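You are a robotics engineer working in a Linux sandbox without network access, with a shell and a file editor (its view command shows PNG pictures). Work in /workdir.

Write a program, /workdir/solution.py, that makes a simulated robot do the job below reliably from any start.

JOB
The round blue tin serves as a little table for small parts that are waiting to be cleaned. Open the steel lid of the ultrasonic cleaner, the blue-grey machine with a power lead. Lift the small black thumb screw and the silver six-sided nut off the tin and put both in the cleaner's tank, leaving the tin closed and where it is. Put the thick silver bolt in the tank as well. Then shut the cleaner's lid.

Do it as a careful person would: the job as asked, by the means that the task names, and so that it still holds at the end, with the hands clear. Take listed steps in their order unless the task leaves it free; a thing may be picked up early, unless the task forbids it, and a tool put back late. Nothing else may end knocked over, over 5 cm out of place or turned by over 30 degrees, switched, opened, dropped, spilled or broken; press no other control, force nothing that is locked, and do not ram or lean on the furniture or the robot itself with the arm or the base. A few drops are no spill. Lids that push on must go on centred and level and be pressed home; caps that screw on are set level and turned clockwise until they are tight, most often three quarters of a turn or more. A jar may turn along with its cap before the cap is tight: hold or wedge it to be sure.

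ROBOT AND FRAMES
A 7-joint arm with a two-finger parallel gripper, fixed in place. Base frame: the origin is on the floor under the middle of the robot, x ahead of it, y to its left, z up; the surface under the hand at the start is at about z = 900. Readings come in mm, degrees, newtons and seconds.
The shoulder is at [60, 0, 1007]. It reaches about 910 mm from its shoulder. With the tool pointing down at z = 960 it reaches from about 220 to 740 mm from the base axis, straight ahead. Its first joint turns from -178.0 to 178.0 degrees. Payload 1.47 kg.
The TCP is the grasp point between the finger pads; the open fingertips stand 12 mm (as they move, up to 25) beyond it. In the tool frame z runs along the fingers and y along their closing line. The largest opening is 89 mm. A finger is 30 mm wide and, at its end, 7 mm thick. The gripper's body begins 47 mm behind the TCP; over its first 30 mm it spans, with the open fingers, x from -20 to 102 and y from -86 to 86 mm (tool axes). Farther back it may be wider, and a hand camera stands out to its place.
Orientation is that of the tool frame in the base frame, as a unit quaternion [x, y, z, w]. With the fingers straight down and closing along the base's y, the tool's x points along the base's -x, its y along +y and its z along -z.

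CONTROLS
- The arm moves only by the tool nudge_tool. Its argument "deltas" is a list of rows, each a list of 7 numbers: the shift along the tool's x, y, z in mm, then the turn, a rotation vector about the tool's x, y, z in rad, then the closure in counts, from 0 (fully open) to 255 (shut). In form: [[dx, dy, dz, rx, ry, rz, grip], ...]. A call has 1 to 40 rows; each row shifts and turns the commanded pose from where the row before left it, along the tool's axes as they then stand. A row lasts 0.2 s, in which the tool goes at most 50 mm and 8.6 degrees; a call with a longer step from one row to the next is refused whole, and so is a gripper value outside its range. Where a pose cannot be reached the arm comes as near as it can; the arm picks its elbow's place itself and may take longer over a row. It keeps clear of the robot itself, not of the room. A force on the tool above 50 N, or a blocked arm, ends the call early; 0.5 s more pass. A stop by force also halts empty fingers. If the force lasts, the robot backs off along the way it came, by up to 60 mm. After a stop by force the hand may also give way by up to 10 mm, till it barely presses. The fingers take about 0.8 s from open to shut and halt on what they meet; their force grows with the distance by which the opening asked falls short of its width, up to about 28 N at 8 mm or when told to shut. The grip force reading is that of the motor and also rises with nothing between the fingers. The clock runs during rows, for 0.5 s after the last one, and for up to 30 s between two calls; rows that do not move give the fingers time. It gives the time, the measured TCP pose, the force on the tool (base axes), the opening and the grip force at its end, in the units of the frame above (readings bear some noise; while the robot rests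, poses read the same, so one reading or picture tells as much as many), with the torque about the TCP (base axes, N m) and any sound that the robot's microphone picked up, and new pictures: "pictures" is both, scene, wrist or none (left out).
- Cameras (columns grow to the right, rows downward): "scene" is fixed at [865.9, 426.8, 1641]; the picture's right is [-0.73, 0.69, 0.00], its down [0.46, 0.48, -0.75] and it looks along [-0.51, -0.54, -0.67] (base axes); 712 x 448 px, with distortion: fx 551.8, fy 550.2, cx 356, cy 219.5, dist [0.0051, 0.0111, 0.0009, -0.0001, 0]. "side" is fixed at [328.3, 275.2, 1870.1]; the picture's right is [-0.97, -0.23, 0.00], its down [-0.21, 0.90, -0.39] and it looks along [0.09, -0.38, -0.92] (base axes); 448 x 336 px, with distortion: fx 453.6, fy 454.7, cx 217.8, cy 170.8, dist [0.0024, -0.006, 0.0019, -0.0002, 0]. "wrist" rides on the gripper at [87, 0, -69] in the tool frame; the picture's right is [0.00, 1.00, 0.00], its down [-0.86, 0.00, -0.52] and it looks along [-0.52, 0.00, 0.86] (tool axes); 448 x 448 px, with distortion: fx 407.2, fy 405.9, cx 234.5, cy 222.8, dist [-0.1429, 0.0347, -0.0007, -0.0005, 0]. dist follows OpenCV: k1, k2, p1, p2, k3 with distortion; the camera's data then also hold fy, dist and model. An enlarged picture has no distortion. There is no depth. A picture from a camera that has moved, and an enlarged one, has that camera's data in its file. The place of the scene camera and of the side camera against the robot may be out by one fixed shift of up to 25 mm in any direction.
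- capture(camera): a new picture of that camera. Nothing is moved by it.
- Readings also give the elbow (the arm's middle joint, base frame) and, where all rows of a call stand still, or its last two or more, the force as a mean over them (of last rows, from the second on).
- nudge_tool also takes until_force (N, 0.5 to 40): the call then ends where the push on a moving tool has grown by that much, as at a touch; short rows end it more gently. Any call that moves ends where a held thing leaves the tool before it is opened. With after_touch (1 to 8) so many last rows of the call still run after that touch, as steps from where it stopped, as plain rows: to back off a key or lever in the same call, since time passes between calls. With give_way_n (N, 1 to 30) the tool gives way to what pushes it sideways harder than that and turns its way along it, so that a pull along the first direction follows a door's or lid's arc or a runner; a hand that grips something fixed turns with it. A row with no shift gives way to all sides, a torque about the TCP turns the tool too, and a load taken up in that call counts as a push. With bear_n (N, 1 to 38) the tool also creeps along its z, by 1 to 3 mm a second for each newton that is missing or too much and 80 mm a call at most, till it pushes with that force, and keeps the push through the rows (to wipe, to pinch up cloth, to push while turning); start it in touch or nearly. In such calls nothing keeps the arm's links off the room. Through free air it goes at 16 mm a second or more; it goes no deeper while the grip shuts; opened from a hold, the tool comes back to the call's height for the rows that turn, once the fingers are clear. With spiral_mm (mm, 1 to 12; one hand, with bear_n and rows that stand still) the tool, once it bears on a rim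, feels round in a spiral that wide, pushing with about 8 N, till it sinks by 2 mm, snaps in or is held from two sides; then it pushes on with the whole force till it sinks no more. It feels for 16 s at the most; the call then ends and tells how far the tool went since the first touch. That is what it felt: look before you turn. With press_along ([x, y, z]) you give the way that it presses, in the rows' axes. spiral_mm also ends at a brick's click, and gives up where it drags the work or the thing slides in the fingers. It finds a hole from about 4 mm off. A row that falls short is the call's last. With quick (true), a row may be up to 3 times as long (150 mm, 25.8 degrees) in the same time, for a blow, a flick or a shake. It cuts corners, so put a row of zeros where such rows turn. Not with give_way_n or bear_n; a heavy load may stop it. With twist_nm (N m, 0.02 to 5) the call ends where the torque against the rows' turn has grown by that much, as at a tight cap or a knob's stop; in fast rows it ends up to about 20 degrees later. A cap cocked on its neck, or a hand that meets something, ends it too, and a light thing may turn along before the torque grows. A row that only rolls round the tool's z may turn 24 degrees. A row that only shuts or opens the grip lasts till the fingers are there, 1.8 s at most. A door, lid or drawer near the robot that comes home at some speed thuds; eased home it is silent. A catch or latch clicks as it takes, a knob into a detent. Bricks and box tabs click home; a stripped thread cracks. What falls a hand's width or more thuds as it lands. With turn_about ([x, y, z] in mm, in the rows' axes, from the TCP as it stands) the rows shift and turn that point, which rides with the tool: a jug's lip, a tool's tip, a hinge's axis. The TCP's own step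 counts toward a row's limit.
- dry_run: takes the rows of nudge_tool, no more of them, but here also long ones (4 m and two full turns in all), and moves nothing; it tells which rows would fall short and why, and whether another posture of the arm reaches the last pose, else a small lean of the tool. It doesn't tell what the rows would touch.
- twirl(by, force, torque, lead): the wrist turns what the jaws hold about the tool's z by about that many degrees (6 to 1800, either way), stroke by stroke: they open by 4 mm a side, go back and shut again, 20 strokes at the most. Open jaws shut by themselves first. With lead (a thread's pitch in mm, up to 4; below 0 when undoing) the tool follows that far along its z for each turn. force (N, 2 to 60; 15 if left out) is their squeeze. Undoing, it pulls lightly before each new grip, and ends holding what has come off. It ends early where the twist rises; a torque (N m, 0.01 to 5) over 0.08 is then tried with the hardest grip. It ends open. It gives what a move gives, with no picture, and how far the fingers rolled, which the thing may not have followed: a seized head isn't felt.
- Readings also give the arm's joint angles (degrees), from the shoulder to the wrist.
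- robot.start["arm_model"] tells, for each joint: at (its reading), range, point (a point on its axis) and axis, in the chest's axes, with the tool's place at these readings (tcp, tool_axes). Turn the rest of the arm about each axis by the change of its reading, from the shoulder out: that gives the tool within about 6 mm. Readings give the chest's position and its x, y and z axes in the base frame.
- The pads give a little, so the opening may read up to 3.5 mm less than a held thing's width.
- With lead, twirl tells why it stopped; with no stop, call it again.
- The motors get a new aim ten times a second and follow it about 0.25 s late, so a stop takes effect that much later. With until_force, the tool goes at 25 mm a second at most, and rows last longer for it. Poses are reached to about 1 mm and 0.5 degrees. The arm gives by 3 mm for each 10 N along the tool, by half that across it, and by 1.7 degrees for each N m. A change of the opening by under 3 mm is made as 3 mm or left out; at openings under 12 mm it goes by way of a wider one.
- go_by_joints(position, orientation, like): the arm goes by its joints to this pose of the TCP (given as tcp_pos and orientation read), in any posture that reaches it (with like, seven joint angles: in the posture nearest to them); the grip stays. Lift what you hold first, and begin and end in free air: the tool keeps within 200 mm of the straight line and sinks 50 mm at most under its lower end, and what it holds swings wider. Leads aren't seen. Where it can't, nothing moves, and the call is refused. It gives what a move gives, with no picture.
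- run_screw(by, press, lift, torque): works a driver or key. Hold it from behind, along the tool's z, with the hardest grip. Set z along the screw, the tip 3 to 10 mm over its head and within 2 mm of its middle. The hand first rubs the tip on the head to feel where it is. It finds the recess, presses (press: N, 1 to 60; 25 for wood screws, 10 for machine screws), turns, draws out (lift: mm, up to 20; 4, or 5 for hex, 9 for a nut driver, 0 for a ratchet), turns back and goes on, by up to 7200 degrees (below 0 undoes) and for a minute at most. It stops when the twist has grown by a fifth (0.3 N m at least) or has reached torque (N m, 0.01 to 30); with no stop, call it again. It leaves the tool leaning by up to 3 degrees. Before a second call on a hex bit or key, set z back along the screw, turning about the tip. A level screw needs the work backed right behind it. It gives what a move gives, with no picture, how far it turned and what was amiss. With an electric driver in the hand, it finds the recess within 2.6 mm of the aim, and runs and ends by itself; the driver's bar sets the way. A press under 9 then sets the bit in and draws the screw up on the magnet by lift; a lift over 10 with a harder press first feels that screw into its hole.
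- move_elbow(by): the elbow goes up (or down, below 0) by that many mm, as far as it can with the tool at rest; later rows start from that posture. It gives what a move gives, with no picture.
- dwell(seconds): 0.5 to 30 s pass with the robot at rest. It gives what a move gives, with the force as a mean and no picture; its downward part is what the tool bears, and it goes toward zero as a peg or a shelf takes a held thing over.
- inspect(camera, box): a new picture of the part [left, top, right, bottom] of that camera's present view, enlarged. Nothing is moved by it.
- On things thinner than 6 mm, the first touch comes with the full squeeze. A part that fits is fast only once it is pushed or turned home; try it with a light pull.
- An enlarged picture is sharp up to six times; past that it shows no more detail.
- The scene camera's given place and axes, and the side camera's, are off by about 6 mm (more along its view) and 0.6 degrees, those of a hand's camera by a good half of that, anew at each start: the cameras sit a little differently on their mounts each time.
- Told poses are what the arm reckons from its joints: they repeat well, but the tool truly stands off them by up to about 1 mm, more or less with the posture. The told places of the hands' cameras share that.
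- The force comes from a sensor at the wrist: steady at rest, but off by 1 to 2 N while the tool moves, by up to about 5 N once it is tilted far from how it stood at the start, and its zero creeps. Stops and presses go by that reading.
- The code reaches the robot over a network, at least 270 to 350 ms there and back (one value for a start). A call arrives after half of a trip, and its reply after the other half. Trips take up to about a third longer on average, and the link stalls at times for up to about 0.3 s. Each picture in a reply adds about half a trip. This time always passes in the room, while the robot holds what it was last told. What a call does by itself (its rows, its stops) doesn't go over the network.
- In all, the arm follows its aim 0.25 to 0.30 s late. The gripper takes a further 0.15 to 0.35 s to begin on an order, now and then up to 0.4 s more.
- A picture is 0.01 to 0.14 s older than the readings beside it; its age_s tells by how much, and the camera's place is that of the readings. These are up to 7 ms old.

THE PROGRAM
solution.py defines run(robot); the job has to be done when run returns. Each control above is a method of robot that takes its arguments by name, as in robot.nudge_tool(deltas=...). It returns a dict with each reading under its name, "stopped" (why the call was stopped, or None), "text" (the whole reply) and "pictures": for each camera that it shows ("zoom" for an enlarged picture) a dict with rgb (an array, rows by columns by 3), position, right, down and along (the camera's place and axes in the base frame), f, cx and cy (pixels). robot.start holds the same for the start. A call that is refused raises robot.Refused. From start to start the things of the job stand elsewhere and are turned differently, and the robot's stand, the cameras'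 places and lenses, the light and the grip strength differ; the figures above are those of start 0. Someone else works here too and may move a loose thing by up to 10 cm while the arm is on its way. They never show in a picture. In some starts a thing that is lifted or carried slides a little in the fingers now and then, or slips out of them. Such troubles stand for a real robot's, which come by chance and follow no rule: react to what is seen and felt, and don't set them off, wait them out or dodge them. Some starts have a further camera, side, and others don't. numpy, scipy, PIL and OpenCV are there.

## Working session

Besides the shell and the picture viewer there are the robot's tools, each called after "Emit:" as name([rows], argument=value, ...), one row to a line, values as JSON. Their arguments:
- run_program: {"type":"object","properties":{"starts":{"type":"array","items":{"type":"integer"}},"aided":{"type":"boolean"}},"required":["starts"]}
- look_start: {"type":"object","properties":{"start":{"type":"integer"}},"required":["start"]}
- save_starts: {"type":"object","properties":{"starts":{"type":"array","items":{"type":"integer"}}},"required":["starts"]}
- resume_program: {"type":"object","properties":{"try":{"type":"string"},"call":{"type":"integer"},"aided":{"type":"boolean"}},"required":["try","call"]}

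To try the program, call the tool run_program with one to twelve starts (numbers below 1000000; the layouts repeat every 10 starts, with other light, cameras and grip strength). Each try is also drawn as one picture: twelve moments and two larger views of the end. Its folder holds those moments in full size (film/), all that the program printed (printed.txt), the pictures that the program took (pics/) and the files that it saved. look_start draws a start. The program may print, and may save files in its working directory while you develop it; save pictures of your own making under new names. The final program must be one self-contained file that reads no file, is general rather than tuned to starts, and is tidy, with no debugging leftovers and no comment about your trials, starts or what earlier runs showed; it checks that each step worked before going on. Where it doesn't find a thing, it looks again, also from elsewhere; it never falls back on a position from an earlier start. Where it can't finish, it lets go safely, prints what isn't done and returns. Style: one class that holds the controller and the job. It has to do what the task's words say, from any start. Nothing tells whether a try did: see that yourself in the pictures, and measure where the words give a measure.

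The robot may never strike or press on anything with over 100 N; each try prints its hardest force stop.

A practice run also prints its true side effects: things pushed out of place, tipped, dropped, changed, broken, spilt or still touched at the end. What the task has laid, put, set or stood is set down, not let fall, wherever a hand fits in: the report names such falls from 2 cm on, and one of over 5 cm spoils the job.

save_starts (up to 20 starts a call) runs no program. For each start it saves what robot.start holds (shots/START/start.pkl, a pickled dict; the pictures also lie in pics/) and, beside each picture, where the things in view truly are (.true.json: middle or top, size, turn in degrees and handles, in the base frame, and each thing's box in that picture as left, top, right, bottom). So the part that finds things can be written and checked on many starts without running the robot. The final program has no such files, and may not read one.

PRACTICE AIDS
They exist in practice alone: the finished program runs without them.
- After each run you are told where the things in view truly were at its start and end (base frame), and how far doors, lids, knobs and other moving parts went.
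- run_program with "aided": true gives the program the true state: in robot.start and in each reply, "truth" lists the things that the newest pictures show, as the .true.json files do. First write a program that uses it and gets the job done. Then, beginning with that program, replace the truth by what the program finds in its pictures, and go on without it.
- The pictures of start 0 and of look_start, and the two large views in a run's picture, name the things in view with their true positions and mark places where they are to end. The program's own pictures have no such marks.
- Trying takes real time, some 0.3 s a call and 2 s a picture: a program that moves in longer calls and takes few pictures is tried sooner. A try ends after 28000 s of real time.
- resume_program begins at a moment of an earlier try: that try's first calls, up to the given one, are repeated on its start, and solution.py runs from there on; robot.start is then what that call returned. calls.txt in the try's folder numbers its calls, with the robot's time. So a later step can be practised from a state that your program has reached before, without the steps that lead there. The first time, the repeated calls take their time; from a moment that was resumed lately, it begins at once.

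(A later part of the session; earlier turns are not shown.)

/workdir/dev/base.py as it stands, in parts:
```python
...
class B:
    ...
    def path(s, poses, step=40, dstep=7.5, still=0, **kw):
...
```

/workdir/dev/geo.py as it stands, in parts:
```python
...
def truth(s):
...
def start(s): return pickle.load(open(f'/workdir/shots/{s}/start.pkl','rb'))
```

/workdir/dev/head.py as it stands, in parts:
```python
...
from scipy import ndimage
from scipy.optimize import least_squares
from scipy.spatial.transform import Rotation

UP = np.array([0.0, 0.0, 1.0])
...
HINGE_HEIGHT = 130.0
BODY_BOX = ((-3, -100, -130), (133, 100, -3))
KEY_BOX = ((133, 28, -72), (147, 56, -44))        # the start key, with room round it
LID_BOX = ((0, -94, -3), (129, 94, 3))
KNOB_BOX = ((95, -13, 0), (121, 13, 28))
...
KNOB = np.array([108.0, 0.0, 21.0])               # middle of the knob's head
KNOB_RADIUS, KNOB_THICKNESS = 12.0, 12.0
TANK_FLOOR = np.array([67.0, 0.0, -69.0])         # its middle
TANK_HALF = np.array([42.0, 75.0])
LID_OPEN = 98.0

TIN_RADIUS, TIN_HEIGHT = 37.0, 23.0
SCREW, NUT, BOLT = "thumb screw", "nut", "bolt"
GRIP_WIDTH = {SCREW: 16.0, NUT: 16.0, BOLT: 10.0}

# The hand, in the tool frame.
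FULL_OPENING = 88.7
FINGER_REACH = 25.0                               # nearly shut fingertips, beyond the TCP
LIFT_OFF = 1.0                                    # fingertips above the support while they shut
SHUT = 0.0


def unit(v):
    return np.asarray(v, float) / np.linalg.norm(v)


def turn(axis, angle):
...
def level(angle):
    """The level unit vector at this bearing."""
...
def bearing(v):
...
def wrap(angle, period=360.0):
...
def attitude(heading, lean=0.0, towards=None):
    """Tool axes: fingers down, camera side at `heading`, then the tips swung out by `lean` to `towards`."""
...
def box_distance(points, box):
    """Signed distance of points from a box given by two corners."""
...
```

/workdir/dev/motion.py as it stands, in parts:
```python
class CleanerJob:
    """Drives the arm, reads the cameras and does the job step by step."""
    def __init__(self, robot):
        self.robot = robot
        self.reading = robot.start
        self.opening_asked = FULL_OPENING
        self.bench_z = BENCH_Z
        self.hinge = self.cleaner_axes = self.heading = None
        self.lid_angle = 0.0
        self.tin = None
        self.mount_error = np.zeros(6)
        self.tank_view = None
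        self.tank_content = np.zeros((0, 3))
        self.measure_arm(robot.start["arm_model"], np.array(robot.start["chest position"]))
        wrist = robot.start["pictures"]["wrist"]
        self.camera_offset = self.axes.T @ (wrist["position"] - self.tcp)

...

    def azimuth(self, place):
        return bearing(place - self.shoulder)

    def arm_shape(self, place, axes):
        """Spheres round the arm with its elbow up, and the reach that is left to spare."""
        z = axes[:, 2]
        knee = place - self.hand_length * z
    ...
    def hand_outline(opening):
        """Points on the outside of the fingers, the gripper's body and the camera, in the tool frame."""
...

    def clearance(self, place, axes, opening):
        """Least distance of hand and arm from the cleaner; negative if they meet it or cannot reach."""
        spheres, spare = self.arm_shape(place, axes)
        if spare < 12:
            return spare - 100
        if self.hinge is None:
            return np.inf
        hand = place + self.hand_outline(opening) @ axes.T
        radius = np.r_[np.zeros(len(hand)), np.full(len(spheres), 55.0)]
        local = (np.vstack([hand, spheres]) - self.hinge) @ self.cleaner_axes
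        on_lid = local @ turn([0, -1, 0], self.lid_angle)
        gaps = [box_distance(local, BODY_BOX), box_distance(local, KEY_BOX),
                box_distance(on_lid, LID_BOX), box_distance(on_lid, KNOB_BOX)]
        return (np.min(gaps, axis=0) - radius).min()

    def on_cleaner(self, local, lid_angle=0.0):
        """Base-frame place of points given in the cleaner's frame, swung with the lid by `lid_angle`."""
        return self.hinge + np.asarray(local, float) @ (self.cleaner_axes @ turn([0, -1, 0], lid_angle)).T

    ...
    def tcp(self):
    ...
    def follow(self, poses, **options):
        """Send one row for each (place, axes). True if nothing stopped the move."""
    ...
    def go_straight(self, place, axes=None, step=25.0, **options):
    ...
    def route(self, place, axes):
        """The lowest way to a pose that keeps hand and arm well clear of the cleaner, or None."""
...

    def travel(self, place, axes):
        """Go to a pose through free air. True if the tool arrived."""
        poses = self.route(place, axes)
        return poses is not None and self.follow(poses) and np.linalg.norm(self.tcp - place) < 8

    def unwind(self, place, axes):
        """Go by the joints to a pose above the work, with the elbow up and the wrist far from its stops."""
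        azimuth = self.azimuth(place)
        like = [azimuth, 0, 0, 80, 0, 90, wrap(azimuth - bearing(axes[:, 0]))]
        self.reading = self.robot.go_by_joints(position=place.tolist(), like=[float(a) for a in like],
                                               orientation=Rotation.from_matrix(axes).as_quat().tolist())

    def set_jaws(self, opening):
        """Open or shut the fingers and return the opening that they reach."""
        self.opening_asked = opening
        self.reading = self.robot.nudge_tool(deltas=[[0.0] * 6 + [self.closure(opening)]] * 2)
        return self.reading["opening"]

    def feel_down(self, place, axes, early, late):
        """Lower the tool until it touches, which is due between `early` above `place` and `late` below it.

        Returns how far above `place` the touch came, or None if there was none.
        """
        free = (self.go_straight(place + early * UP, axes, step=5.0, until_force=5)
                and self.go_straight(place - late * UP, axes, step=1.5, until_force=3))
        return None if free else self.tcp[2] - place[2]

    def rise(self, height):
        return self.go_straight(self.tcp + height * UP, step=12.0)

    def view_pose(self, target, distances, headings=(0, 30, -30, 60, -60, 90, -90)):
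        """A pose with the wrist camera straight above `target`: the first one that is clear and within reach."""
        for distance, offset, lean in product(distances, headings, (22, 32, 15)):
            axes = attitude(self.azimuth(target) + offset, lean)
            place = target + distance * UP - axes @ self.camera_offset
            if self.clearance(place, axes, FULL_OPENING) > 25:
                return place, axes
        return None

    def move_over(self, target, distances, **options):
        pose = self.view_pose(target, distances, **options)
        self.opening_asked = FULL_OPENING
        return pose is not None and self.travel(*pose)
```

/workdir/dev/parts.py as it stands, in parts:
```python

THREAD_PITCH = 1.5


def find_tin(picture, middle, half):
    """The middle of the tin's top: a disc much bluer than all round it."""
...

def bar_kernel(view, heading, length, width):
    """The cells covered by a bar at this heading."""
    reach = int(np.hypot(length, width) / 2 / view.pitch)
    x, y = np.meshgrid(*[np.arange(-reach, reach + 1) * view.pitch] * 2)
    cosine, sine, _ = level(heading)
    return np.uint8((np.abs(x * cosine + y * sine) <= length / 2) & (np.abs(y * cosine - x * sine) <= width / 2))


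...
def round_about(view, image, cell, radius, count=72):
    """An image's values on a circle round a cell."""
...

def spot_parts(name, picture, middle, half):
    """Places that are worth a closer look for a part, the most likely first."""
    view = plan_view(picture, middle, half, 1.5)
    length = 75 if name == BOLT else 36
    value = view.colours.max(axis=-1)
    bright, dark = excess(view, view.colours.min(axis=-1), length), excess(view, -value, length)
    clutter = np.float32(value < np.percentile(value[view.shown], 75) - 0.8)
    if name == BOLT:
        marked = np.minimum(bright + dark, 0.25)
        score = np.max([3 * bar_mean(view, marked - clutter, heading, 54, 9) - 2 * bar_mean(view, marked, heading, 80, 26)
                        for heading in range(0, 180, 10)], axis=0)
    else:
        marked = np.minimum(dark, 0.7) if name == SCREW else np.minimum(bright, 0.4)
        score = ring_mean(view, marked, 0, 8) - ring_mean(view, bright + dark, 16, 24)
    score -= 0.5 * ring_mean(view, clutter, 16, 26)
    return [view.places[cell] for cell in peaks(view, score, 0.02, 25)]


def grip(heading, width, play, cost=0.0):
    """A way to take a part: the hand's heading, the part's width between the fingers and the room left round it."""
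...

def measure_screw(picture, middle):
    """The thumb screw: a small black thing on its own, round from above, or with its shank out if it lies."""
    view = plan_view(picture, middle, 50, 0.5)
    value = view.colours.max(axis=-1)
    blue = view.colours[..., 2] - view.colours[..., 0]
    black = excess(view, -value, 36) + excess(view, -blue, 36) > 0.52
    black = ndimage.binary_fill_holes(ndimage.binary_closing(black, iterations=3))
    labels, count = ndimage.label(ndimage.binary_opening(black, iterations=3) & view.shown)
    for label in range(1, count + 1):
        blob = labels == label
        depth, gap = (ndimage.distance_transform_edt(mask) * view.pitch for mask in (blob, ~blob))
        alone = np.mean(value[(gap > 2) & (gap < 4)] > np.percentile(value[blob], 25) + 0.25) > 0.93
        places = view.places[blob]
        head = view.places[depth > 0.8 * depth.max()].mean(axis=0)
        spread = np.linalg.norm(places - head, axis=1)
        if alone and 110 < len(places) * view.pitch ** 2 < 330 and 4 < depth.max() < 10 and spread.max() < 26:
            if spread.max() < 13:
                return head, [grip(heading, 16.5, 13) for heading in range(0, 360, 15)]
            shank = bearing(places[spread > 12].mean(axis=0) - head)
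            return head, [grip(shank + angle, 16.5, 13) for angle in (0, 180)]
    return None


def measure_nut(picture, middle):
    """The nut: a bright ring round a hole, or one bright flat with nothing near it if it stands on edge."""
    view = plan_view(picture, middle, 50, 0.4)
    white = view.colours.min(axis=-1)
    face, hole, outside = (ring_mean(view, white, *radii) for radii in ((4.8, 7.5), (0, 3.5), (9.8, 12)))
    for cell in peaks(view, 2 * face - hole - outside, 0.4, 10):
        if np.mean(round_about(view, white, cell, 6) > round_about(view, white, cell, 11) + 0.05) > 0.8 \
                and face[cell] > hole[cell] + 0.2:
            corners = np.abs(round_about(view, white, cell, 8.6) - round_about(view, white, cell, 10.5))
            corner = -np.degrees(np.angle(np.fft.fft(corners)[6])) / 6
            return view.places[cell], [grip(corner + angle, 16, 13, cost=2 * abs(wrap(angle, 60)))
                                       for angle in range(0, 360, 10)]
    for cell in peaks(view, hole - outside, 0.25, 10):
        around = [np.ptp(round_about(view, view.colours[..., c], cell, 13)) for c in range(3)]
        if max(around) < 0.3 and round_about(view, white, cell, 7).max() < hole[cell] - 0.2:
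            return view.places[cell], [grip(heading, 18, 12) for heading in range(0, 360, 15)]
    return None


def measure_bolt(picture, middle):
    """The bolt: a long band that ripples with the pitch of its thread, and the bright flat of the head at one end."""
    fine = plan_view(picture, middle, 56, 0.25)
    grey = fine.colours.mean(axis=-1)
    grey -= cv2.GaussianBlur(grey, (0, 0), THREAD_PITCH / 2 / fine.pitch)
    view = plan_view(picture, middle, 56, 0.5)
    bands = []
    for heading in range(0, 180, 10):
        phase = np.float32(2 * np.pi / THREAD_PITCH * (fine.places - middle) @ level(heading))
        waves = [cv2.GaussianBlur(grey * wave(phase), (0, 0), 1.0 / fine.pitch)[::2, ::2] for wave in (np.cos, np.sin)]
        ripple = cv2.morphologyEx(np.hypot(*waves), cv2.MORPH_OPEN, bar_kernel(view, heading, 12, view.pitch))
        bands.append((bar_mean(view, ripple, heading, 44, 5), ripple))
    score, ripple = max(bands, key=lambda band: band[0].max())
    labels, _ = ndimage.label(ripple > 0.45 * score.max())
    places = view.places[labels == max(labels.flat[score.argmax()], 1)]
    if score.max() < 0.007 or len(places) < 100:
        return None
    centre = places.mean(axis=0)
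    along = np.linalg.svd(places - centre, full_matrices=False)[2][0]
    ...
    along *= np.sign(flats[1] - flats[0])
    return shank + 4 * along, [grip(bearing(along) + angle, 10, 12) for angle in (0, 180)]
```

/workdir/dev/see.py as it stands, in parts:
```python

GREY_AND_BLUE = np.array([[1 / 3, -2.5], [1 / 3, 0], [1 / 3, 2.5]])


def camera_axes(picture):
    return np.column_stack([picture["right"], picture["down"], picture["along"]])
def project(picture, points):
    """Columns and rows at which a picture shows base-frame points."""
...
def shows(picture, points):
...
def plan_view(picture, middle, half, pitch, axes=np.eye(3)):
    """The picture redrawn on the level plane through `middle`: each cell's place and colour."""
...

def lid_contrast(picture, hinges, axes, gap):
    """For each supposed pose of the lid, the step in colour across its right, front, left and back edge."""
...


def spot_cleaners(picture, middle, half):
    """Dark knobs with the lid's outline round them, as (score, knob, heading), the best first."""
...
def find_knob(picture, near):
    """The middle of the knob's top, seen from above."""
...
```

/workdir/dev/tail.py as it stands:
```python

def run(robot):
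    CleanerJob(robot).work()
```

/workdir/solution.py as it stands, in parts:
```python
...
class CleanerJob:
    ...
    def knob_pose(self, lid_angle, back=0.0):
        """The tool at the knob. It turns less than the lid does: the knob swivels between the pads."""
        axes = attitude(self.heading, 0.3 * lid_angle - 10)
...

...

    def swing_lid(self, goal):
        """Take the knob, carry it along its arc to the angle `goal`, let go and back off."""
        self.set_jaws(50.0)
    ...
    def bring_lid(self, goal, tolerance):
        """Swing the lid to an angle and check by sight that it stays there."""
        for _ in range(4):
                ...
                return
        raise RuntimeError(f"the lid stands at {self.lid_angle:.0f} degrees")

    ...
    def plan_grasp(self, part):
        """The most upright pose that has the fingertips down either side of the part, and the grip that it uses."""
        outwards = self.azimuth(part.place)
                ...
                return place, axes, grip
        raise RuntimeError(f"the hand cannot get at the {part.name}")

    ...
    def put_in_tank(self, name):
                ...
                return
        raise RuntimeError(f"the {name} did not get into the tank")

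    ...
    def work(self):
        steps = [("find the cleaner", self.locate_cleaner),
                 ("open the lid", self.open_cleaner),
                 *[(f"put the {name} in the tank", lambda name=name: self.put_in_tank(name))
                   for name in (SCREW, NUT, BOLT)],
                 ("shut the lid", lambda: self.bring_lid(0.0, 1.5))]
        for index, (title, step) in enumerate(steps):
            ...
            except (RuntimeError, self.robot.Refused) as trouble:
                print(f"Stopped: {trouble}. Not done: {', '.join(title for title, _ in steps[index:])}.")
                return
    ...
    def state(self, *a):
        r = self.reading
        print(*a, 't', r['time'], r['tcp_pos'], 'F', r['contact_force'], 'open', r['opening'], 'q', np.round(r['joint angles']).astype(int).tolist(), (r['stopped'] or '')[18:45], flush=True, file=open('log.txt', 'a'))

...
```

View /workdir/start0/pics/000_scene.png

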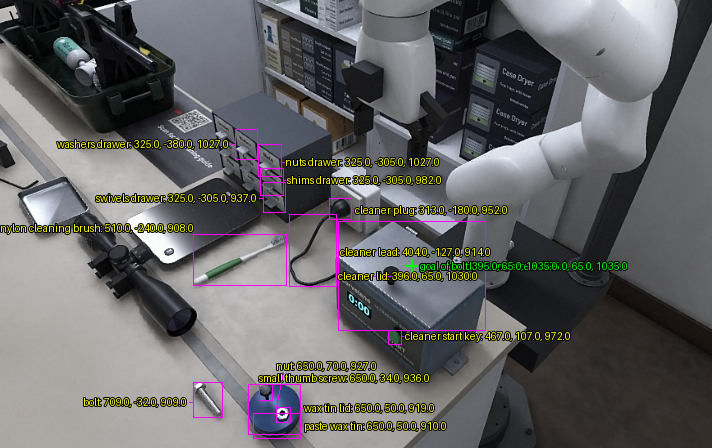

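```bash
cd /workdir && python - <<'E'
import sys; sys.path.insert(0,'dev')
exec(open('dev/head.py').read())
from geo import truth,start
seen={}
for s in range(20):
    tr=truth(s); lid=tr['cleaner lid']; A=turn(UP,bearing(lid['axis'])+90); h=np.array(lid['pivot'])
    for k,t in tr.items():
        loc=(np.array(t['centre'])-h)@A
        seen.setdefault(k,[]).append((s,loc[:2].round().astype(int).tolist(),t.get('size'),t.get('foot_top_z')))
for k,v in seen.items():
    print(k,len(v),v[0][2],v[0][3],sorted({tuple(x[1]) for x in v})[:10 if k=='bolt' else 3])
E
```

```text
cleaner lid 20 None None [(68, 0)]
small thumb screw 20 [16.0, 17.0, 26.0] [923.0, 950.0] [(322, -32), (322, -31), (322, -30)]
nut 20 [19.0, 16.0, 8.0] [923.0, 931.0] [(322, 4), (322, 5)]
bolt 20 [58.0, 20.0, 17.0] [900.0, 917.0] [(181, -215), (185, -209), (187, -1), (188, 0), (222, -149), (237, 4), (245, -243), (262, -226), (320, 76), (381, -97)]
paste wax tin 20 [70.0, 70.0, 20.0] [900.0, 919.0] [(322, -16), (322, -15)]
cleaner start key 13 None None [(138, 42), (139, 42)]
cleaner plug 14 [36.0, 36.0, 55.0] [934.0, 970.0] [(-16, -245), (-15, -245)]
cleaner lead 10 None None [(75, -192), (76, -192)]
nuts drawer 11 None None [(-4, -370), (-3, -371), (-3, -370)]
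shims drawer 10 None None [(-4, -370), (-3, -371), (-3, -370)]
wax tin lid 2 [74.0, 74.0, 8.0] [915.0, 923.0] [(322, -15)]
nylon cleaning brush 5 [190.0, 15.0, 17.0] [900.0, 917.0] [(182, -305)]
swivels drawer 9 None None [(-4, -370), (-3, -371), (-3, -370)]
washers drawer 8 None None [(-4, -445), (-3, -445)]
studs drawer 7 None None [(-4, -445), (-3, -445)]
small parts cabinet 6 [229.0, 125.0, 159.0] [900.0, 1059.0] [(-8, -445), (-7, -445)]
jags drawer 5 None None [(-4, -445), (-3, -445)]
kitchen scale 1 [170.0, 220.0, 18.0] [900.0, 918.0] [(187, -455)]
kitchen scale tare button 1 None None [(273, -400)]
screws drawer 4 None None [(-4, -520), (-3, -520)]
springs drawer 3 None None [(-4, -520), (-3, -520)]
pins drawer 1 None None [(-4, -520)]
```

```bash
cd /workdir && cat > /tmp/s.py <<'E'
import sys,glob,time,pickle; sys.path.insert(0,'dev')
exec(open('dev/head.py').read()+open('dev/see.py').read()+open('dev/parts.py').read())
out=[]
for f in sorted(glob.glob('runs/00[5-9]_*/*zoom_rew.pkl')):
    d=pickle.load(open(f,'rb')); pic=d['pic']; t=d['truth']['small thumb screw']; c=np.array(t['centre'],float); c[2]=(923 if c[2]>930 else 900)+8
    r=measure_screw(pic,c)
    if r is None: out.append('MISS '+f); continue
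    if len(r[1])==2: continue
    v=plan_view(pic,r[0],10,0.5); value=v.colours.max(-1); cell=np.array([20,20])
    out.append('%d:%.2f'%(t['tilt'],max(round_about(v,value,cell,a).mean() for a in (3.5,4,4.5))-round_about(v,value,cell,6.5).mean()))
print(out)
E
python /tmp/s.py
```

```text
['0:0.05', '0:0.04', '0:0.04', '0:0.07', '0:0.06', '0:0.04', '0:0.06', '0:0.03', '0:0.04', '0:0.07', '0:0.04', '0:0.05', '0:0.05', '0:0.04', '180:0.04', '180:1.07', 'MISS runs/009_start12/02_farzoom_rew.pkl', '180:0.05', '180:1.04']
```

```bash
cd /workdir && mkdir -p old && cp dev/*.py old/ && python - <<'E'
h=open('dev/head.py').read()
h=h.replace("from scipy.optimize import least_squares\n","")
h=h.replace('''TIN_RADIUS, TIN_HEIGHT = 37.0, 23.0
SCREW, NUT, BOLT = "thumb screw", "nut", "bolt"
GRIP_WIDTH = {SCREW: 16.0, NUT: 16.0, BOLT: 10.0}
''','''# The tin and the parts.
TIN_RADIUS, TIN_HEIGHT = 37.0, 23.0
SCREW, NUT, BOLT = "thumb screw", "nut", "bolt"
THREAD_PITCH = 1.5
''')
h=h.replace('''LIFT_OFF = 1.0                                    # fingertips above the support while they shut
SHUT = 0.0
''','''LIFT_OFF = 0.8                                    # fingertips above the support while they shut
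HOVER = 60.0
SHUT = 0.0

CLOSE_VIEW = (290, 250, 330, 210)                 # heights of the wrist camera, the best first
GREY_AND_BLUE = np.array([[1 / 3, -2.5], [1 / 3, 0], [1 / 3, 2.5]])
''')
h=h.replace('''KNOB_RADIUS, KNOB_THICKNESS = 12.0, 12.0
''','''KNOB_TOP = np.array([108.0, 0.0, 27.0])
KNOB_RADIUS = 12.0
''')
h=h.replace('''

def unit(v):''','''

# ---------------------------------------------------------------------- geometry

def unit(v):''')
open('dev/head.py','w').write(h)

s=open('dev/see.py').read()
s=s.replace('''GREY_AND_BLUE = np.array([[1 / 3, -2.5], [1 / 3, 0], [1 / 3, 2.5]])


''','''
# ---------------------------------------------------------------------- reading pictures

''')
p=open('dev/parts.py').read()
p=p.replace('''THREAD_PITCH = 1.5

''','')
a=p.index('def bar_kernel'); b=p.index('def spot_parts')
tools=p[a:b]; p=p[:a]+p[b:]
s=s.replace('def lid_contrast',tools+'# ---------------------------------------------------------------------- finding things\n\ndef lid_contrast')
p=p.replace('''def measure_screw(picture, middle):
    """The thumb screw: a small black thing on its own, round from above, or with its shank out if it lies."""''','''def sighting(place, height, grips):
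    """A part as seen: where it is to be gripped, how high that is above its support, and the ways to take it."""
    return SimpleNamespace(place=place, height=height, grips=grips)


def measure_screw(picture, middle):
    """The thumb screw: a small black thing on its own, round from above, or with its shank out if it lies."""''')
p=p.replace('''        head = view.places[depth > 0.8 * depth.max()].mean(axis=0)
''','''        core = depth > 0.8 * depth.max()
        head = view.places[core].mean(axis=0)
''')
p=p.replace('''                return head, [grip(heading, 16.5, 13) for heading in range(0, 360, 15)]
''','''                collar, rim = (round_about(view, value, np.argwhere(core).mean(axis=0), r).mean() for r in (4, 6.5))
                height = 5 if collar > rim + 0.4 else 22
                return sighting(head, height, [grip(heading, 16.5, 13) for heading in range(0, 360, 15)])
''')
p=p.replace("return head, [grip(shank + angle, 16.5, 13) for angle in (0, 180)]","return sighting(head, 7, [grip(shank + angle, 16.5, 13) for angle in (0, 180)])")
p=p.replace('''            return view.places[cell], [grip(corner + angle, 16, 13, cost=2 * abs(wrap(angle, 60)))
                                       for angle in range(0, 360, 10)]''','''            grips = [grip(corner + angle, 16, 13, cost=2 * abs(wrap(angle, 60))) for angle in range(0, 360, 10)]
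            return sighting(view.places[cell], 4, grips)''')
p=p.replace("return view.places[cell], [grip(heading, 18, 12) for heading in range(0, 360, 15)]","return sighting(view.places[cell], 8, [grip(heading, 18, 12) for heading in range(0, 360, 15)])")
p=p.replace("return shank + 4 * along, [grip(bearing(along) + angle, 10, 12) for angle in (0, 180)]","return sighting(shank + 4 * along, 6.7, [grip(bearing(along) + angle, 10, 12) for angle in (0, 180)])")
p=p.rstrip()+'''


MEASURE = {SCREW: measure_screw, NUT: measure_nut, BOLT: measure_bolt}

'''
open('dev/see.py','w').write(s); open('dev/parts.py','w').write(p)

m=open('dev/motion.py').read()
m=m.replace('''        self.mount_error = np.zeros(6)
        self.tank_view = None
        self.tank_content = np.zeros((0, 3))
''','''        self.last_seen = {}
        self.taken_from = None
        self.mount_error = np.zeros(3)
        self.empty_tank = None
        self.tank_content = np.zeros((0, 3))
''')
m=m.replace('''    def azimuth(self, place):
        return bearing(place - self.shoulder)
''','''    def azimuth(self, place):
        return bearing(place - self.shoulder)

    def radius(self, place):
        return np.linalg.norm((place - self.shoulder)[:2])
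''')
m=m.replace('''    def clearance(self, place, axes, opening):''','''    def gap_to_cleaner(self, points):
        """Distance of each point from the cleaner, with its lid as it stands."""
        local = (points - self.hinge) @ self.cleaner_axes
        on_lid = local @ turn([0, -1, 0], self.lid_angle)
        return np.min([box_distance(local, BODY_BOX), box_distance(local, KEY_BOX),
                       box_distance(on_lid, LID_BOX), box_distance(on_lid, KNOB_BOX)], axis=0)

    def clearance(self, place, axes, opening):''')
a=m.index("        radius = np.r_[np.zeros(len(hand))"); b=m.index("    def on_cleaner")
m=m[:a]+"        return min(self.gap_to_cleaner(hand).min(), self.gap_to_cleaner(spheres).min() - 55)\n\n"+m[b:]
m=m.replace("if spare < 12:","if spare < 8:")
m=m.replace('''    def travel(self, place, axes):
        """Go to a pose through free air. True if the tool arrived."""
        poses = self.route(place, axes)
        return poses is not None and self.follow(poses) and np.linalg.norm(self.tcp - place) < 8
''','''    def travel(self, place, axes, **options):
        """Go to a pose through free air. True if the tool arrived."""
        poses = self.route(place, axes)
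        return poses is not None and self.follow(poses, **options) and np.linalg.norm(self.tcp - place) < 8
''')
a=m.index("    def unwind"); b=m.index("    def set_jaws")
m=m[:a]+'''    def unwind(self, place, axes):
        """Go by the joints to a pose above the work, with the elbow up and the wrist far from its stops."""
        azimuth = self.azimuth(place - self.hand_length * axes[:, 2])
        like = [azimuth, 0, 0, 80, 0, 90, wrap(azimuth - bearing(axes[:, 0]))]
        try:
            self.reading = self.robot.go_by_joints(position=place.tolist(), like=[float(a) for a in like],
                                                   orientation=Rotation.from_matrix(axes).as_quat().tolist())
        except self.robot.Refused:
            return False
        return not self.reading["stopped"]

    def centre_elbow(self):
        """The elbow lags behind sideways moves; bring it back in line so that it stays clear of the open lid."""
        sideways = level(self.azimuth(self.tcp - self.hand_length * self.axes[:, 2]) + 90)
        if abs((self.reading["elbow"] - self.shoulder) @ sideways) > 25:
            self.unwind(self.tcp, self.axes)

'''+m[b:]
a=m.index("    def feel_down"); b=m.index("    def rise")
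m=m[:a]+'''    def feel_down(self, place, axes, early):
        """Lower the tool until it touches, slowly from `early` above `place`. Returns how far above that it stops."""
        if self.go_straight(place + early * UP, axes, step=5.0, until_force=5):
            self.go_straight(place - 30 * UP, axes, step=1.5, until_force=3)
        return self.tcp[2] - place[2]

'''+m[b:]
m=m.replace('''    def rise(self, height):
        return self.go_straight(self.tcp + height * UP, step=12.0)

''','')
open('dev/motion.py','w').write(m)
E
cat > dev/vision.py <<'E'

    # ------------------------------------------------------------------ looking

    def corrected(self, picture):
        return {**picture, "position": picture["position"] + camera_axes(picture) @ self.mount_error}

    def look(self):
        return self.corrected(self.robot.capture(camera="wrist")["pictures"]["wrist"])

    def enlarge(self, picture, target, half):
        """An enlarged view of what lies within `half` of a target in the wrist picture just taken."""
        size = half * picture["f"] / ((target - picture["position"]) @ picture["along"])
        middle = np.array(project(picture, target))
        box = np.clip([middle - size, middle + size], 0, picture["rgb"].shape[1::-1])
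        reply = self.robot.inspect(camera="wrist", box=box.round().astype(int).ravel().tolist())
        return self.corrected(reply["pictures"]["zoom"])

    def below(self, picture, height):
        """The point straight under the camera, at a height above the bench."""
        return np.r_[picture["position"][:2], self.bench_z + height]

    def survey(self, centre):
        """Pictures from high above a place, then from wider and wider rings round it."""
        visited = []
        for spread, count in ((0, 1), (230, 6), (440, 12)):
            for angle in np.arange(count) * 360 / count:
                wanted = centre + spread * level(self.heading - angle)
                station = self.shoulder + np.clip(self.radius(wanted), 320, 600) * level(self.azimuth(wanted))
                station[2] = self.bench_z
                fresh = all(np.linalg.norm(station - other) > 110 for other in visited)
                if fresh and (station - self.hinge) @ level(self.heading) > 0 and self.move_over(station, (420, 380)):
                    visited.append(station)
                    yield self.look()

    def locate_cleaner(self):
        """Look from above at whatever seems to be the cleaner in the first pictures, then all along the bench."""
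        ahead = np.array([400, 0, self.bench_z + HINGE_HEIGHT + KNOB[2]])
        guesses = [guess for picture in self.robot.start["pictures"].values()
                   for guess in spot_cleaners(picture, ahead, 560) if 250 < self.radius(guess[1]) < 700]
        knobs = [knob for _, knob, _ in sorted(guesses, key=lambda guess: -guess[0])[:5]]
        for knob in knobs + [turn(UP, angle) @ (ahead + [120, 0, 0]) for angle in (0, 30, -30, 60, -60)]:
            pose = self.view_pose(knob, CLOSE_VIEW)
            if pose is not None and self.unwind(*pose):
                found = spot_cleaners(self.look(), knob, 200)
                if found and found[0][0] > 0.27 and self.measure_cleaner(*found[0][1:]):
                    return
        raise RuntimeError("the cleaner is nowhere to be seen")

    def measure_cleaner(self, knob, heading):
        """Fix the cleaner's pose, and with it how the wrist camera sits on its mount. True if that worked.

        An error of the mount turns with the hand while the knob stays put, so views at three headings part the two.
        """
        top, views = knob + KNOB_TOP - KNOB, []
        for offset in (-80, 80, 0):
            if not self.move_over(top, CLOSE_VIEW, headings=(offset, 0.7 * offset)):
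                return False
            picture = self.look()
            views.append((picture, find_knob(self.enlarge(picture, top, 45), top)))
        if any(seen is None for _, seen in views):
            return False
        terms = np.vstack([np.c_[np.eye(2), -camera_axes(picture)[:2, :2]] for picture, _ in views])
        solution, misfit = np.linalg.lstsq(terms, np.concatenate([seen[:2] for _, seen in views]), rcond=None)[:2]

        picture, seen = views[-1]
        trials = np.array(list(product((-1, 0, 1), (-1, 0, 1), np.arange(-15, 16, 1.5), np.arange(-4, 4, 0.2))))
        axes = Rotation.from_euler("z", heading + trials[:, 3], degrees=True).as_matrix()
        best = lid_contrast(picture, seen + trials[:, :3] - axes @ KNOB_TOP, axes, 1.2).sum(axis=1).argmax()
        if misfit[0] > 4:
            return False
        camera_high = np.clip(trials[best, 2], -7, 7)
        self.mount_error = np.r_[solution[2:], 0] - camera_high * UP @ camera_axes(picture)
        self.bench_z += trials[best, 2] - camera_high
        self.heading, self.cleaner_axes = heading + trials[best, 3], axes[best]
        self.hinge = np.r_[solution[:2], self.bench_z + HINGE_HEIGHT + KNOB_TOP[2]] - self.cleaner_axes @ KNOB_TOP
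        return True

    def measure_lid(self):
        """The angle at which the lid's outline fits best, near the angle at which it was let go if it fits there."""
        if not self.move_over(self.on_cleaner([80, 0, 0]), (340, 300)):
            raise RuntimeError("the camera cannot get above the lid")
        angles = np.arange(-4.0, 105, 0.5)
        axes = np.array([self.cleaner_axes @ turn([0, -1, 0], angle) for angle in angles])
        sides = lid_contrast(self.look(), np.tile(self.hinge, (len(angles), 1)), axes, 1.5)[:, :3]
        score = np.maximum(sides + 0.1, 0.01).prod(axis=1) ** (1 / 3)
        return max(angles[(score + 0.1 * (np.abs(angles - self.lid_angle) < 12)).argmax()], 0.0)

    def view_tank(self):
        """The tank's floor from above, up to a little way from its walls."""
        floor = self.on_cleaner(TANK_FLOOR)
        if not self.move_over(floor, (350, 380)):
            raise RuntimeError("the camera cannot get above the tank")
        return plan_view(self.enlarge(self.look(), floor, 95), floor, TANK_HALF - 4, 1.0, self.cleaner_axes)

    def tank_gained_part(self):
        """Look into the tank. True if more of its floor is covered than before, by a small part's worth at least."""
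        view = self.view_tank()
        edges = ndimage.gaussian_gradient_magnitude((view.colours - self.empty_tank.colours).mean(axis=-1), 1.0)
        covered = ndimage.binary_fill_holes(ndimage.binary_closing(edges > 0.045, iterations=2))
        covered = ndimage.binary_opening(covered, iterations=3)
        gain = (covered.sum() - len(self.tank_content)) * view.pitch ** 2
        self.tank_content = (view.places[covered] - self.on_cleaner(TANK_FLOOR)) @ self.cleaner_axes
        return gain > 150

    def locate_tin(self):
        ahead = np.array([400, 0, self.bench_z + TIN_HEIGHT])
        guesses = (find_tin(picture, ahead, 600) for picture in self.robot.start["pictures"].values())
        guess = next((tin for tin in guesses if tin is not None), self.on_cleaner([300, 0, 0]))
        for picture in self.survey(guess):
            self.tin = find_tin(picture, self.below(picture, TIN_HEIGHT), 260)
            if self.tin is not None:
                return
        raise RuntimeError("the tin is nowhere to be seen")

    def support(self, place):
        """The height of what a part at this place rests on: the tin or the bench."""
        return self.tin[2] if np.linalg.norm((place - self.tin)[:2]) < TIN_RADIUS else self.bench_z

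    def in_plain_view(self, picture, place):
        """True if a picture shows a place and the cleaner is not in the way."""
        return shows(picture, place) and self.gap_to_cleaner(np.linspace(place, picture["position"], 100)).min() > 3

    def likely_places(self, name):
        """Where a part was last seen or ought to be, then whatever a search round that place turns up."""
        expected = self.last_seen.get(name, self.tin)
        if name in self.last_seen or name != BOLT:
            yield expected
        for picture in self.survey(expected):
            guesses = spot_parts(name, picture, self.below(picture, 8), 260)
            for guess in [guess for guess in guesses if self.in_plain_view(picture, guess)][:6]:
                part = MEASURE[name](self.enlarge(picture, guess, 62), guess)
                if part is not None:
                    yield part.place
                    break

    def sight_part(self, name, place):
        """Bring the camera straight above a part and measure it and what is next to it; None if it is not there."""
        for _ in range(4):
            place = np.r_[place[:2], self.support(place) + 10]
            if not self.move_over(place, CLOSE_VIEW):
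                return None
            picture = self.look()
            tin = find_tin(picture, self.below(picture, TIN_HEIGHT), 120)
            self.tin = self.tin if tin is None else tin
            closeup = self.enlarge(picture, place, 62)
            part = MEASURE[name](closeup, place)
            if part is None or not self.in_plain_view(picture, part.place):
                return None
            if np.linalg.norm(part.place - place) < 8:
                part.name, part.support = name, self.support(part.place)
                part.place[2] = part.support + part.height
                others = [MEASURE[other](closeup, place) for other in (SCREW, NUT) if other != name]
                part.obstacles = [(np.r_[other.place[:2], self.support(other.place) + other.height + 4], 10)
                                  for other in others if other is not None] + [(self.tin, TIN_RADIUS)]
                return part
            place = part.place
        return None

    def find_part(self, name):
        for place in self.likely_places(name):
            part = self.sight_part(name, place)
            if part is not None:
                self.last_seen[name] = part.place
                return part
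        raise RuntimeError(f"the {name} is nowhere to be seen")

E
cat > dev/job.py <<'E'
    # ------------------------------------------------------------------ the lid

    def knob_pose(self, lid_angle, back=0.0):
        """The tool at the knob. It turns less than the lid does: the knob swivels between the pads."""
        axes = attitude(self.heading, 0.3 * lid_angle - 10)
        return self.on_cleaner(KNOB + 1.0 * UP, lid_angle) - (FINGER_REACH - 8 + back) * axes[:, 2], axes

    def holds_knob(self):
        return abs(self.reading["opening"] - 2 * KNOB_RADIUS) < 4

    def swing_lid(self, goal):
        """Take the knob, carry it along its arc to the angle `goal`, let go and back off."""
        self.set_jaws(50.0)
        if not self.travel(*self.knob_pose(self.lid_angle, back=HOVER)):
            return
        if self.go_straight(*self.knob_pose(self.lid_angle), step=5.0, until_force=6):
            self.set_jaws(SHUT)
        if self.holds_knob():
            angles = np.linspace(self.lid_angle, goal, int(abs(goal - self.lid_angle) / 2.5) + 2)[1:]
            self.follow([self.knob_pose(angle) for angle in angles], until_force=25)
            if goal == 0 and self.holds_knob():
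                self.go_straight(self.tcp - 5 * UP, step=1.0, until_force=4)
            self.lid_angle = min(np.arange(0.0, 101), key=lambda a: np.linalg.norm(self.knob_pose(a)[0] - self.tcp))
        self.set_jaws(50.0)
        self.go_straight(self.tcp - HOVER * self.axes[:, 2], step=15.0)

    def bring_lid(self, goal, tolerance):
        """Swing the lid to an angle and check by sight that it stays there."""
        for _ in range(4):
            self.swing_lid(goal)
            self.lid_angle = self.measure_lid()
            if abs(self.lid_angle - goal) <= tolerance:
                return
        raise RuntimeError(f"the lid stands at {self.lid_angle:.0f} degrees")

    def open_lid(self):
        self.bring_lid(LID_OPEN, 6.0)
        self.empty_tank = self.view_tank()

    def shut_lid(self):
        self.bring_lid(0.0, 3.0)

    # ------------------------------------------------------------------ the parts

    def plan_grasp(self, part):
        """The most upright pose that has the fingertips down either side of the part, and the grip that it uses."""
        outwards = self.azimuth(part.place)
        options = []
        for way, lean, towards in product(part.grips, range(0, 41, 4), range(0, 360, 30)):
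            swing = abs(wrap(way.heading - outwards))
            if (lean or not towards) and swing < 150:
                roll = abs(lean * np.sin(np.radians(towards)))
                options.append((way.cost + lean + roll + swing / 8, way, lean, way.heading + towards))
        for _, way, lean, towards in sorted(options, key=lambda option: option[0]):
            axes = attitude(way.heading, lean, towards)
            (slope, roll, drop), opening = axes[2], way.width + way.play
            tip_height = 15 * abs(slope) + (opening / 2 + 7) * abs(roll)
            above_tips = part.height - tip_height - LIFT_OFF
            across = np.clip(min(above_tips - 3, 0) / slope, -10, 10) if abs(slope) > 0.05 else 0.0
            depth = (above_tips - across * slope) / -drop
            place = part.place - axes @ [across, 0, FINGER_REACH - depth] - LIFT_OFF * UP
            if depth > 0.8 and self.fits_round(part, place, axes, opening) and all(
                    self.clearance(place + up * UP, axes, opening) > 7 for up in (0, HOVER / 2, HOVER)):
                return place, axes, way
        raise RuntimeError(f"the hand cannot get at the {part.name}")

    def fits_round(self, part, place, axes, opening):
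        """True if the hand stays off the round things that stand next to a part."""
        hand = place + self.hand_outline(opening) @ axes.T
        return all(np.maximum(np.linalg.norm((hand - top)[:, :2], axis=1) - radius, hand[:, 2] - top[2]).min() > 2
                   for top, radius in part.obstacles if top[2] > part.support + 1)

    def holds_part(self):
        return self.taken_from is not None and self.reading["opening"] > 3.0

    def pick(self, part, slack):
        """Take a part from where it was just seen, if the fingertips get within `slack` of its support.

        True if it was lifted, or has left the fingers on the way up.
        """
        place, axes, way = self.plan_grasp(part)
        self.set_jaws(way.width + way.play)
        if not self.travel(place + HOVER * UP, axes, until_force=12):
            return False
        self.centre_elbow()
        if self.feel_down(place, axes, early=6) < slack:
            self.go_straight(self.tcp + LIFT_OFF * UP)
            if 3 < self.set_jaws(SHUT) < way.width + 5:
                self.taken_from = place, axes
            else:
                self.set_jaws(way.width + way.play)
        self.go_straight(place + HOVER * UP, axes, step=10.0)
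        return self.holds_part()

    def set_down(self, place, axes, hover, slack):
        """Carry the held part above a place, lower it till it rests within `slack` of that, let go and draw back."""
        if self.travel(place + hover * UP, axes) and self.holds_part():
            if self.feel_down(place, axes, early=12) < slack:
                self.set_jaws(self.reading["opening"] + 10)
                self.taken_from = None
            self.go_straight(place + hover * UP, axes, step=15.0)

    def put_back(self):
        """Return whatever is still in the fingers to where it came from."""
        if self.holds_part():
            self.set_down(*self.taken_from, HOVER, np.inf)

    def tank_pose(self, name):
        """The tool at a place on the tank's floor that is clear of the other parts."""
        wish, half = {SCREW: ((20, -24), (15, 20, 1)), NUT: ((20, 42), (15, 20, 1)), BOLT: ((0, 8), (31, 17, 1))}[name]

        def merit(spot):
            gap = box_distance(self.tank_content, (spot - half, spot + half)).min(initial=4.0)
            return gap - np.linalg.norm(spot[:2] - wish) / 100

        spot = max(np.array(list(product((0,) if name == BOLT else (-4, 8, 20), range(-42, 43, 6), [0]))), key=merit)
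        axes = attitude(self.heading, np.sign(spot[1]) * max(abs(spot[1]) - 24, 0), self.heading + 90)
        return self.on_cleaner(TANK_FLOOR + spot) - FINGER_REACH * axes[:, 2], axes

    def put_in_tank(self, name):
        for attempt in range(8):
            if not self.pick(self.find_part(name), slack=4 + 2 * attempt):
                self.taken_from = None
                continue
            self.set_down(*self.tank_pose(name), hover=115, slack=35)
            self.put_back()
            if self.holds_part():
                raise RuntimeError(f"the {name} cannot be set down")
            if self.taken_from is not None:
                self.last_seen[name], self.taken_from = self.tcp, None
            if self.tank_gained_part():
                return
        raise RuntimeError(f"the {name} did not get into the tank")

    # ------------------------------------------------------------------ the job

    def work(self):
        steps = [("find the cleaner", self.locate_cleaner),
                 ("open the lid", self.open_lid),
                 ("find the tin", self.locate_tin),
                 *[(f"put the {name} in the tank", lambda name=name: self.put_in_tank(name))
                   for name in (SCREW, NUT, BOLT)],
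                 ("shut the lid", self.shut_lid)]
        for index, (_, step) in enumerate(steps):
            try:
                step()
            except (RuntimeError, self.robot.Refused) as trouble:
                print(f"Stopped: {trouble}. Not done: {', '.join(title for title, _ in steps[index:])}.")
                self.put_back()
                return
E
cat > dev/dbg.py <<'E'


import pickle, time, traceback
_log = open('log.txt', 'a')
def _fmt(v):
    if isinstance(v, np.ndarray): return str(np.round(v, 1).tolist()) if v.size <= 3 else 'z%s' % np.round(v[:, 2], 2).tolist() if v.shape == (3, 3) else 'arr'
    if isinstance(v, (float, np.floating)): return '%.1f' % v
    if isinstance(v, tuple): return '(' + ' '.join(map(_fmt, v)) + ')'
    if isinstance(v, dict): return 'pic'
    if isinstance(v, SimpleNamespace):
        if hasattr(v, 'grips'): return '<%s h%s n%d hd%.0f obs%d>' % (_fmt(v.place), v.height, len(v.grips), v.grips[0].heading, len(getattr(v, 'obstacles', [])))
        return '<hd %.0f>' % v.heading if hasattr(v, 'heading') else 'ns'
    return str(v)
def _wrap(name):
    f = getattr(CleanerJob, name)
    def g(self, *a, **k):
        out = f(self, *a, **k); r = self.reading
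        if name == 'follow':
            if r['stopped'] and not (k.get('until_force', 99) <= 5 and 'force' in r['stopped']): print('  STOP', k, r['time'], r['tcp_pos'], r['text'][:500].replace('\n', ' | '), file=_log, flush=True)
            elif k.get('until_force') == 25: print('  arc end F', r['contact_force'], r['opening'], file=_log, flush=True)
            if 'leant' in r['text']: print('  LEANT', r['text'][:300], file=_log, flush=True)
            return out
        if name == 'travel' and out: return out
        if name == 'set_jaws' and a[0] != SHUT: return out
        if name in ('look', 'enlarge'):
            self.n = getattr(self, 'n', 0) + 1
            pickle.dump(dict(pic=out, args=a[1:], hinge=self.hinge, axes=self.cleaner_axes, lid=self.lid_angle), open('%03d_%s.pkl' % (self.n, name), 'wb')); return out
        extra = ''
        if name == 'measure_cleaner' and out: extra = 'hinge %s hd %.1f mount %s bench %.1f' % (_fmt(self.hinge), self.heading, _fmt(self.mount_error), self.bench_z)
        if name == 'tank_gained_part': extra = 'area %d' % len(self.tank_content)
        if name == 'locate_tin': extra = _fmt(self.tin)
        if name == 'swing_lid': extra = 'felt %.0f' % self.lid_angle
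        if name == 'unwind': extra = str(np.round(r['joint angles']).astype(int).tolist())
        print('%.0f' % r['time'], '#%d' % getattr(self, 'n', 0), name, *map(_fmt, a), '->', _fmt(out), extra, file=_log, flush=True)
        return out
    setattr(CleanerJob, name, g)
for _n in 'follow travel unwind set_jaws feel_down look enlarge measure_cleaner measure_lid tank_gained_part locate_tin sight_part plan_grasp pick swing_lid tank_pose'.split(): _wrap(_n)
E
cat > build.sh <<'E'
#!/bin/sh
# usage: build.sh [debug|extra files]
cd /workdir && cat dev/head.py dev/see.py dev/parts.py dev/motion.py dev/vision.py dev/job.py dev/tail.py > solution.py
for f in "$@"; do cat dev/$f.py >> solution.py; done
python -m py_compile solution.py && rm -rf __pycache__
E
chmod +x build.sh; echo >> dev/tail.py; ./build.sh; cat > dev/t_plan.py <<'E'
import sys; sys.path.insert(0,'dev')
exec(open('solution.py').read())
from geo import truth,start
import time
for s in range(10):
    st=start(s); tr=truth(s); j=CleanerJob(SimpleNamespace(start=st))
    lid=tr['cleaner lid']; j.hinge=np.array(lid['pivot']); j.heading=bearing(lid['axis'])+90; j.cleaner_axes=turn(UP,j.heading); j.lid_angle=98
    j.tin=np.r_[tr['paste wax tin']['centre'][:2],923.]; out=[]
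    for name,key,h in ((SCREW,'small thumb screw',22),(NUT,'nut',4),(BOLT,'bolt',6.7)):
        t=tr[key]; c=np.array(t['centre'],float); sup=j.support(c); c[2]=sup+h
        g={SCREW:[grip(a,16.5,13) for a in range(0,360,15)],NUT:[grip(t['yaw']+a,16,13,2*abs(wrap(a,60))) for a in range(0,360,10)],BOLT:[grip(t['yaw']+a,10,12) for a in (0,180)]}[name]
        p=sighting(c,h,g); p.name=name; p.support=sup; p.obstacles=[(j.tin,TIN_RADIUS)]+([(np.r_[tr['nut']['centre'][:2],931],10)] if name==SCREW else [])
        t0=time.time()
        try:
            pl,ax,w=j.plan_grasp(p); vp=j.view_pose(np.r_[c[:2],sup+10],CLOSE_VIEW)
            out.append('%s r%.0f lean %.0f roll %.0f sw %.0f c%.0f view %.0f %.1fs'%(name[-3:],j.radius(c),np.degrees(np.arccos(-ax[2,2])),np.degrees(np.arcsin(ax[2,1])),wrap(w.heading-j.azimuth(c)),w.cost,(vp[0]+vp[1]@j.camera_offset)[2]-sup-10,time.time()-t0))
        except RuntimeError as e: out.append(str(e))
    print(s,' | '.join(out))
E
python dev/t_plan.py
```

```text
0 rew r591 lean 0 roll 0 sw -3 c0 view 290 0.0s | nut r594 lean 0 roll 0 sw 23 c0 view 290 0.0s | olt r650 lean 4 roll -2 sw -88 c0 view 290 0.0s
1 rew r681 lean 4 roll 0 sw -0 c0 view 290 0.0s | nut r691 lean 8 roll 0 sw 12 c0 view 290 0.0s | olt r582 lean 0 roll 0 sw -53 c0 view 290 0.0s
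2 rew r681 lean 4 roll 0 sw -0 c0 view 290 0.0s | nut r691 lean 8 roll 0 sw 12 c0 view 290 0.0s | olt r610 lean 0 roll 0 sw -38 c0 view 290 0.0s
3 rew r662 lean 0 roll 0 sw -7 c0 view 290 0.0s | nut r666 lean 4 roll 0 sw 20 c0 view 290 0.0s | olt r680 lean 4 roll -2 sw -72 c0 view 290 0.0s
4 rew r605 lean 0 roll 0 sw 2 c0 view 290 0.0s | nut r614 lean 0 roll 0 sw 14 c0 view 290 0.0s | olt r676 lean 12 roll 0 sw -14 c0 view 290 0.0s
5 rew r712 lean 12 roll 0 sw -6 c0 view 290 0.1s | nut r717 lean 16 roll 0 sw 21 c0 view 290 0.0s | olt r579 lean 0 roll 0 sw -62 c0 view 290 0.0s
6 rew r608 lean 0 roll 0 sw 1 c0 view 290 0.0s | nut r608 lean 0 roll 0 sw 27 c0 view 290 0.0s | olt r505 lean 0 roll 0 sw -80 c0 view 290 0.0s
7 rew r681 lean 4 roll 0 sw -0 c0 view 290 0.0s | nut r691 lean 8 roll 0 sw 12 c0 view 290 0.0s | olt r598 lean 0 roll 0 sw -78 c0 view 290 0.0s
8 rew r615 lean 0 roll 0 sw 6 c0 view 290 0.0s | nut r621 lean 0 roll 0 sw 18 c0 view 290 0.0s | olt r489 lean 12 roll -10 sw 77 c0 view 290 0.1s
9 rew r591 lean 0 roll 0 sw -3 c0 view 290 0.0s | nut r594 lean 0 roll 0 sw 23 c0 view 290 0.0s | olt r497 lean 0 roll 0 sw 57 c0 view 290 0.0s
```

```bash
cd /workdir && python - <<'E'
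m=open('dev/motion.py').read()
a=m.index("    def move_over")
m=m[:a]+'''    def move_over(self, target, distances, **options):
        """Bring the wrist camera above a target and take the fingers out of its view. True if that worked."""
        pose = self.view_pose(target, distances, **options)
        if pose is None or not self.travel(*pose):
            return False
        if self.opening_asked != FULL_OPENING:
            self.set_jaws(FULL_OPENING)
        return True
'''
m=m.replace('''    def view_pose(''','''    def draw_back(self, place, axes):
        """Go straight up to a pose, also if a part leaves the fingers on the way."""
        if not self.go_straight(place, axes, step=10.0):
            self.go_straight(place, axes, step=10.0)

    def view_pose(''')
open('dev/motion.py','w').write(m)
j=open('dev/job.py').read()
j=j.replace('''        """Take a part from where it was just seen, if the fingertips get within `slack` of its support.

        True if it was lifted, or has left the fingers on the way up.
        """
''','''        """Lift a part from where it was just seen, if the fingertips get within `slack` of its support."""
''')
j=j.replace("        self.go_straight(place + HOVER * UP, axes, step=10.0)\n","        self.draw_back(place + HOVER * UP, axes)\n")
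j=j.replace("            self.go_straight(place + hover * UP, axes, step=15.0)\n","            self.draw_back(place + hover * UP, axes)\n")
open('dev/job.py','w').write(j)
E
./build.sh dbg
```

```text
(no output)
```

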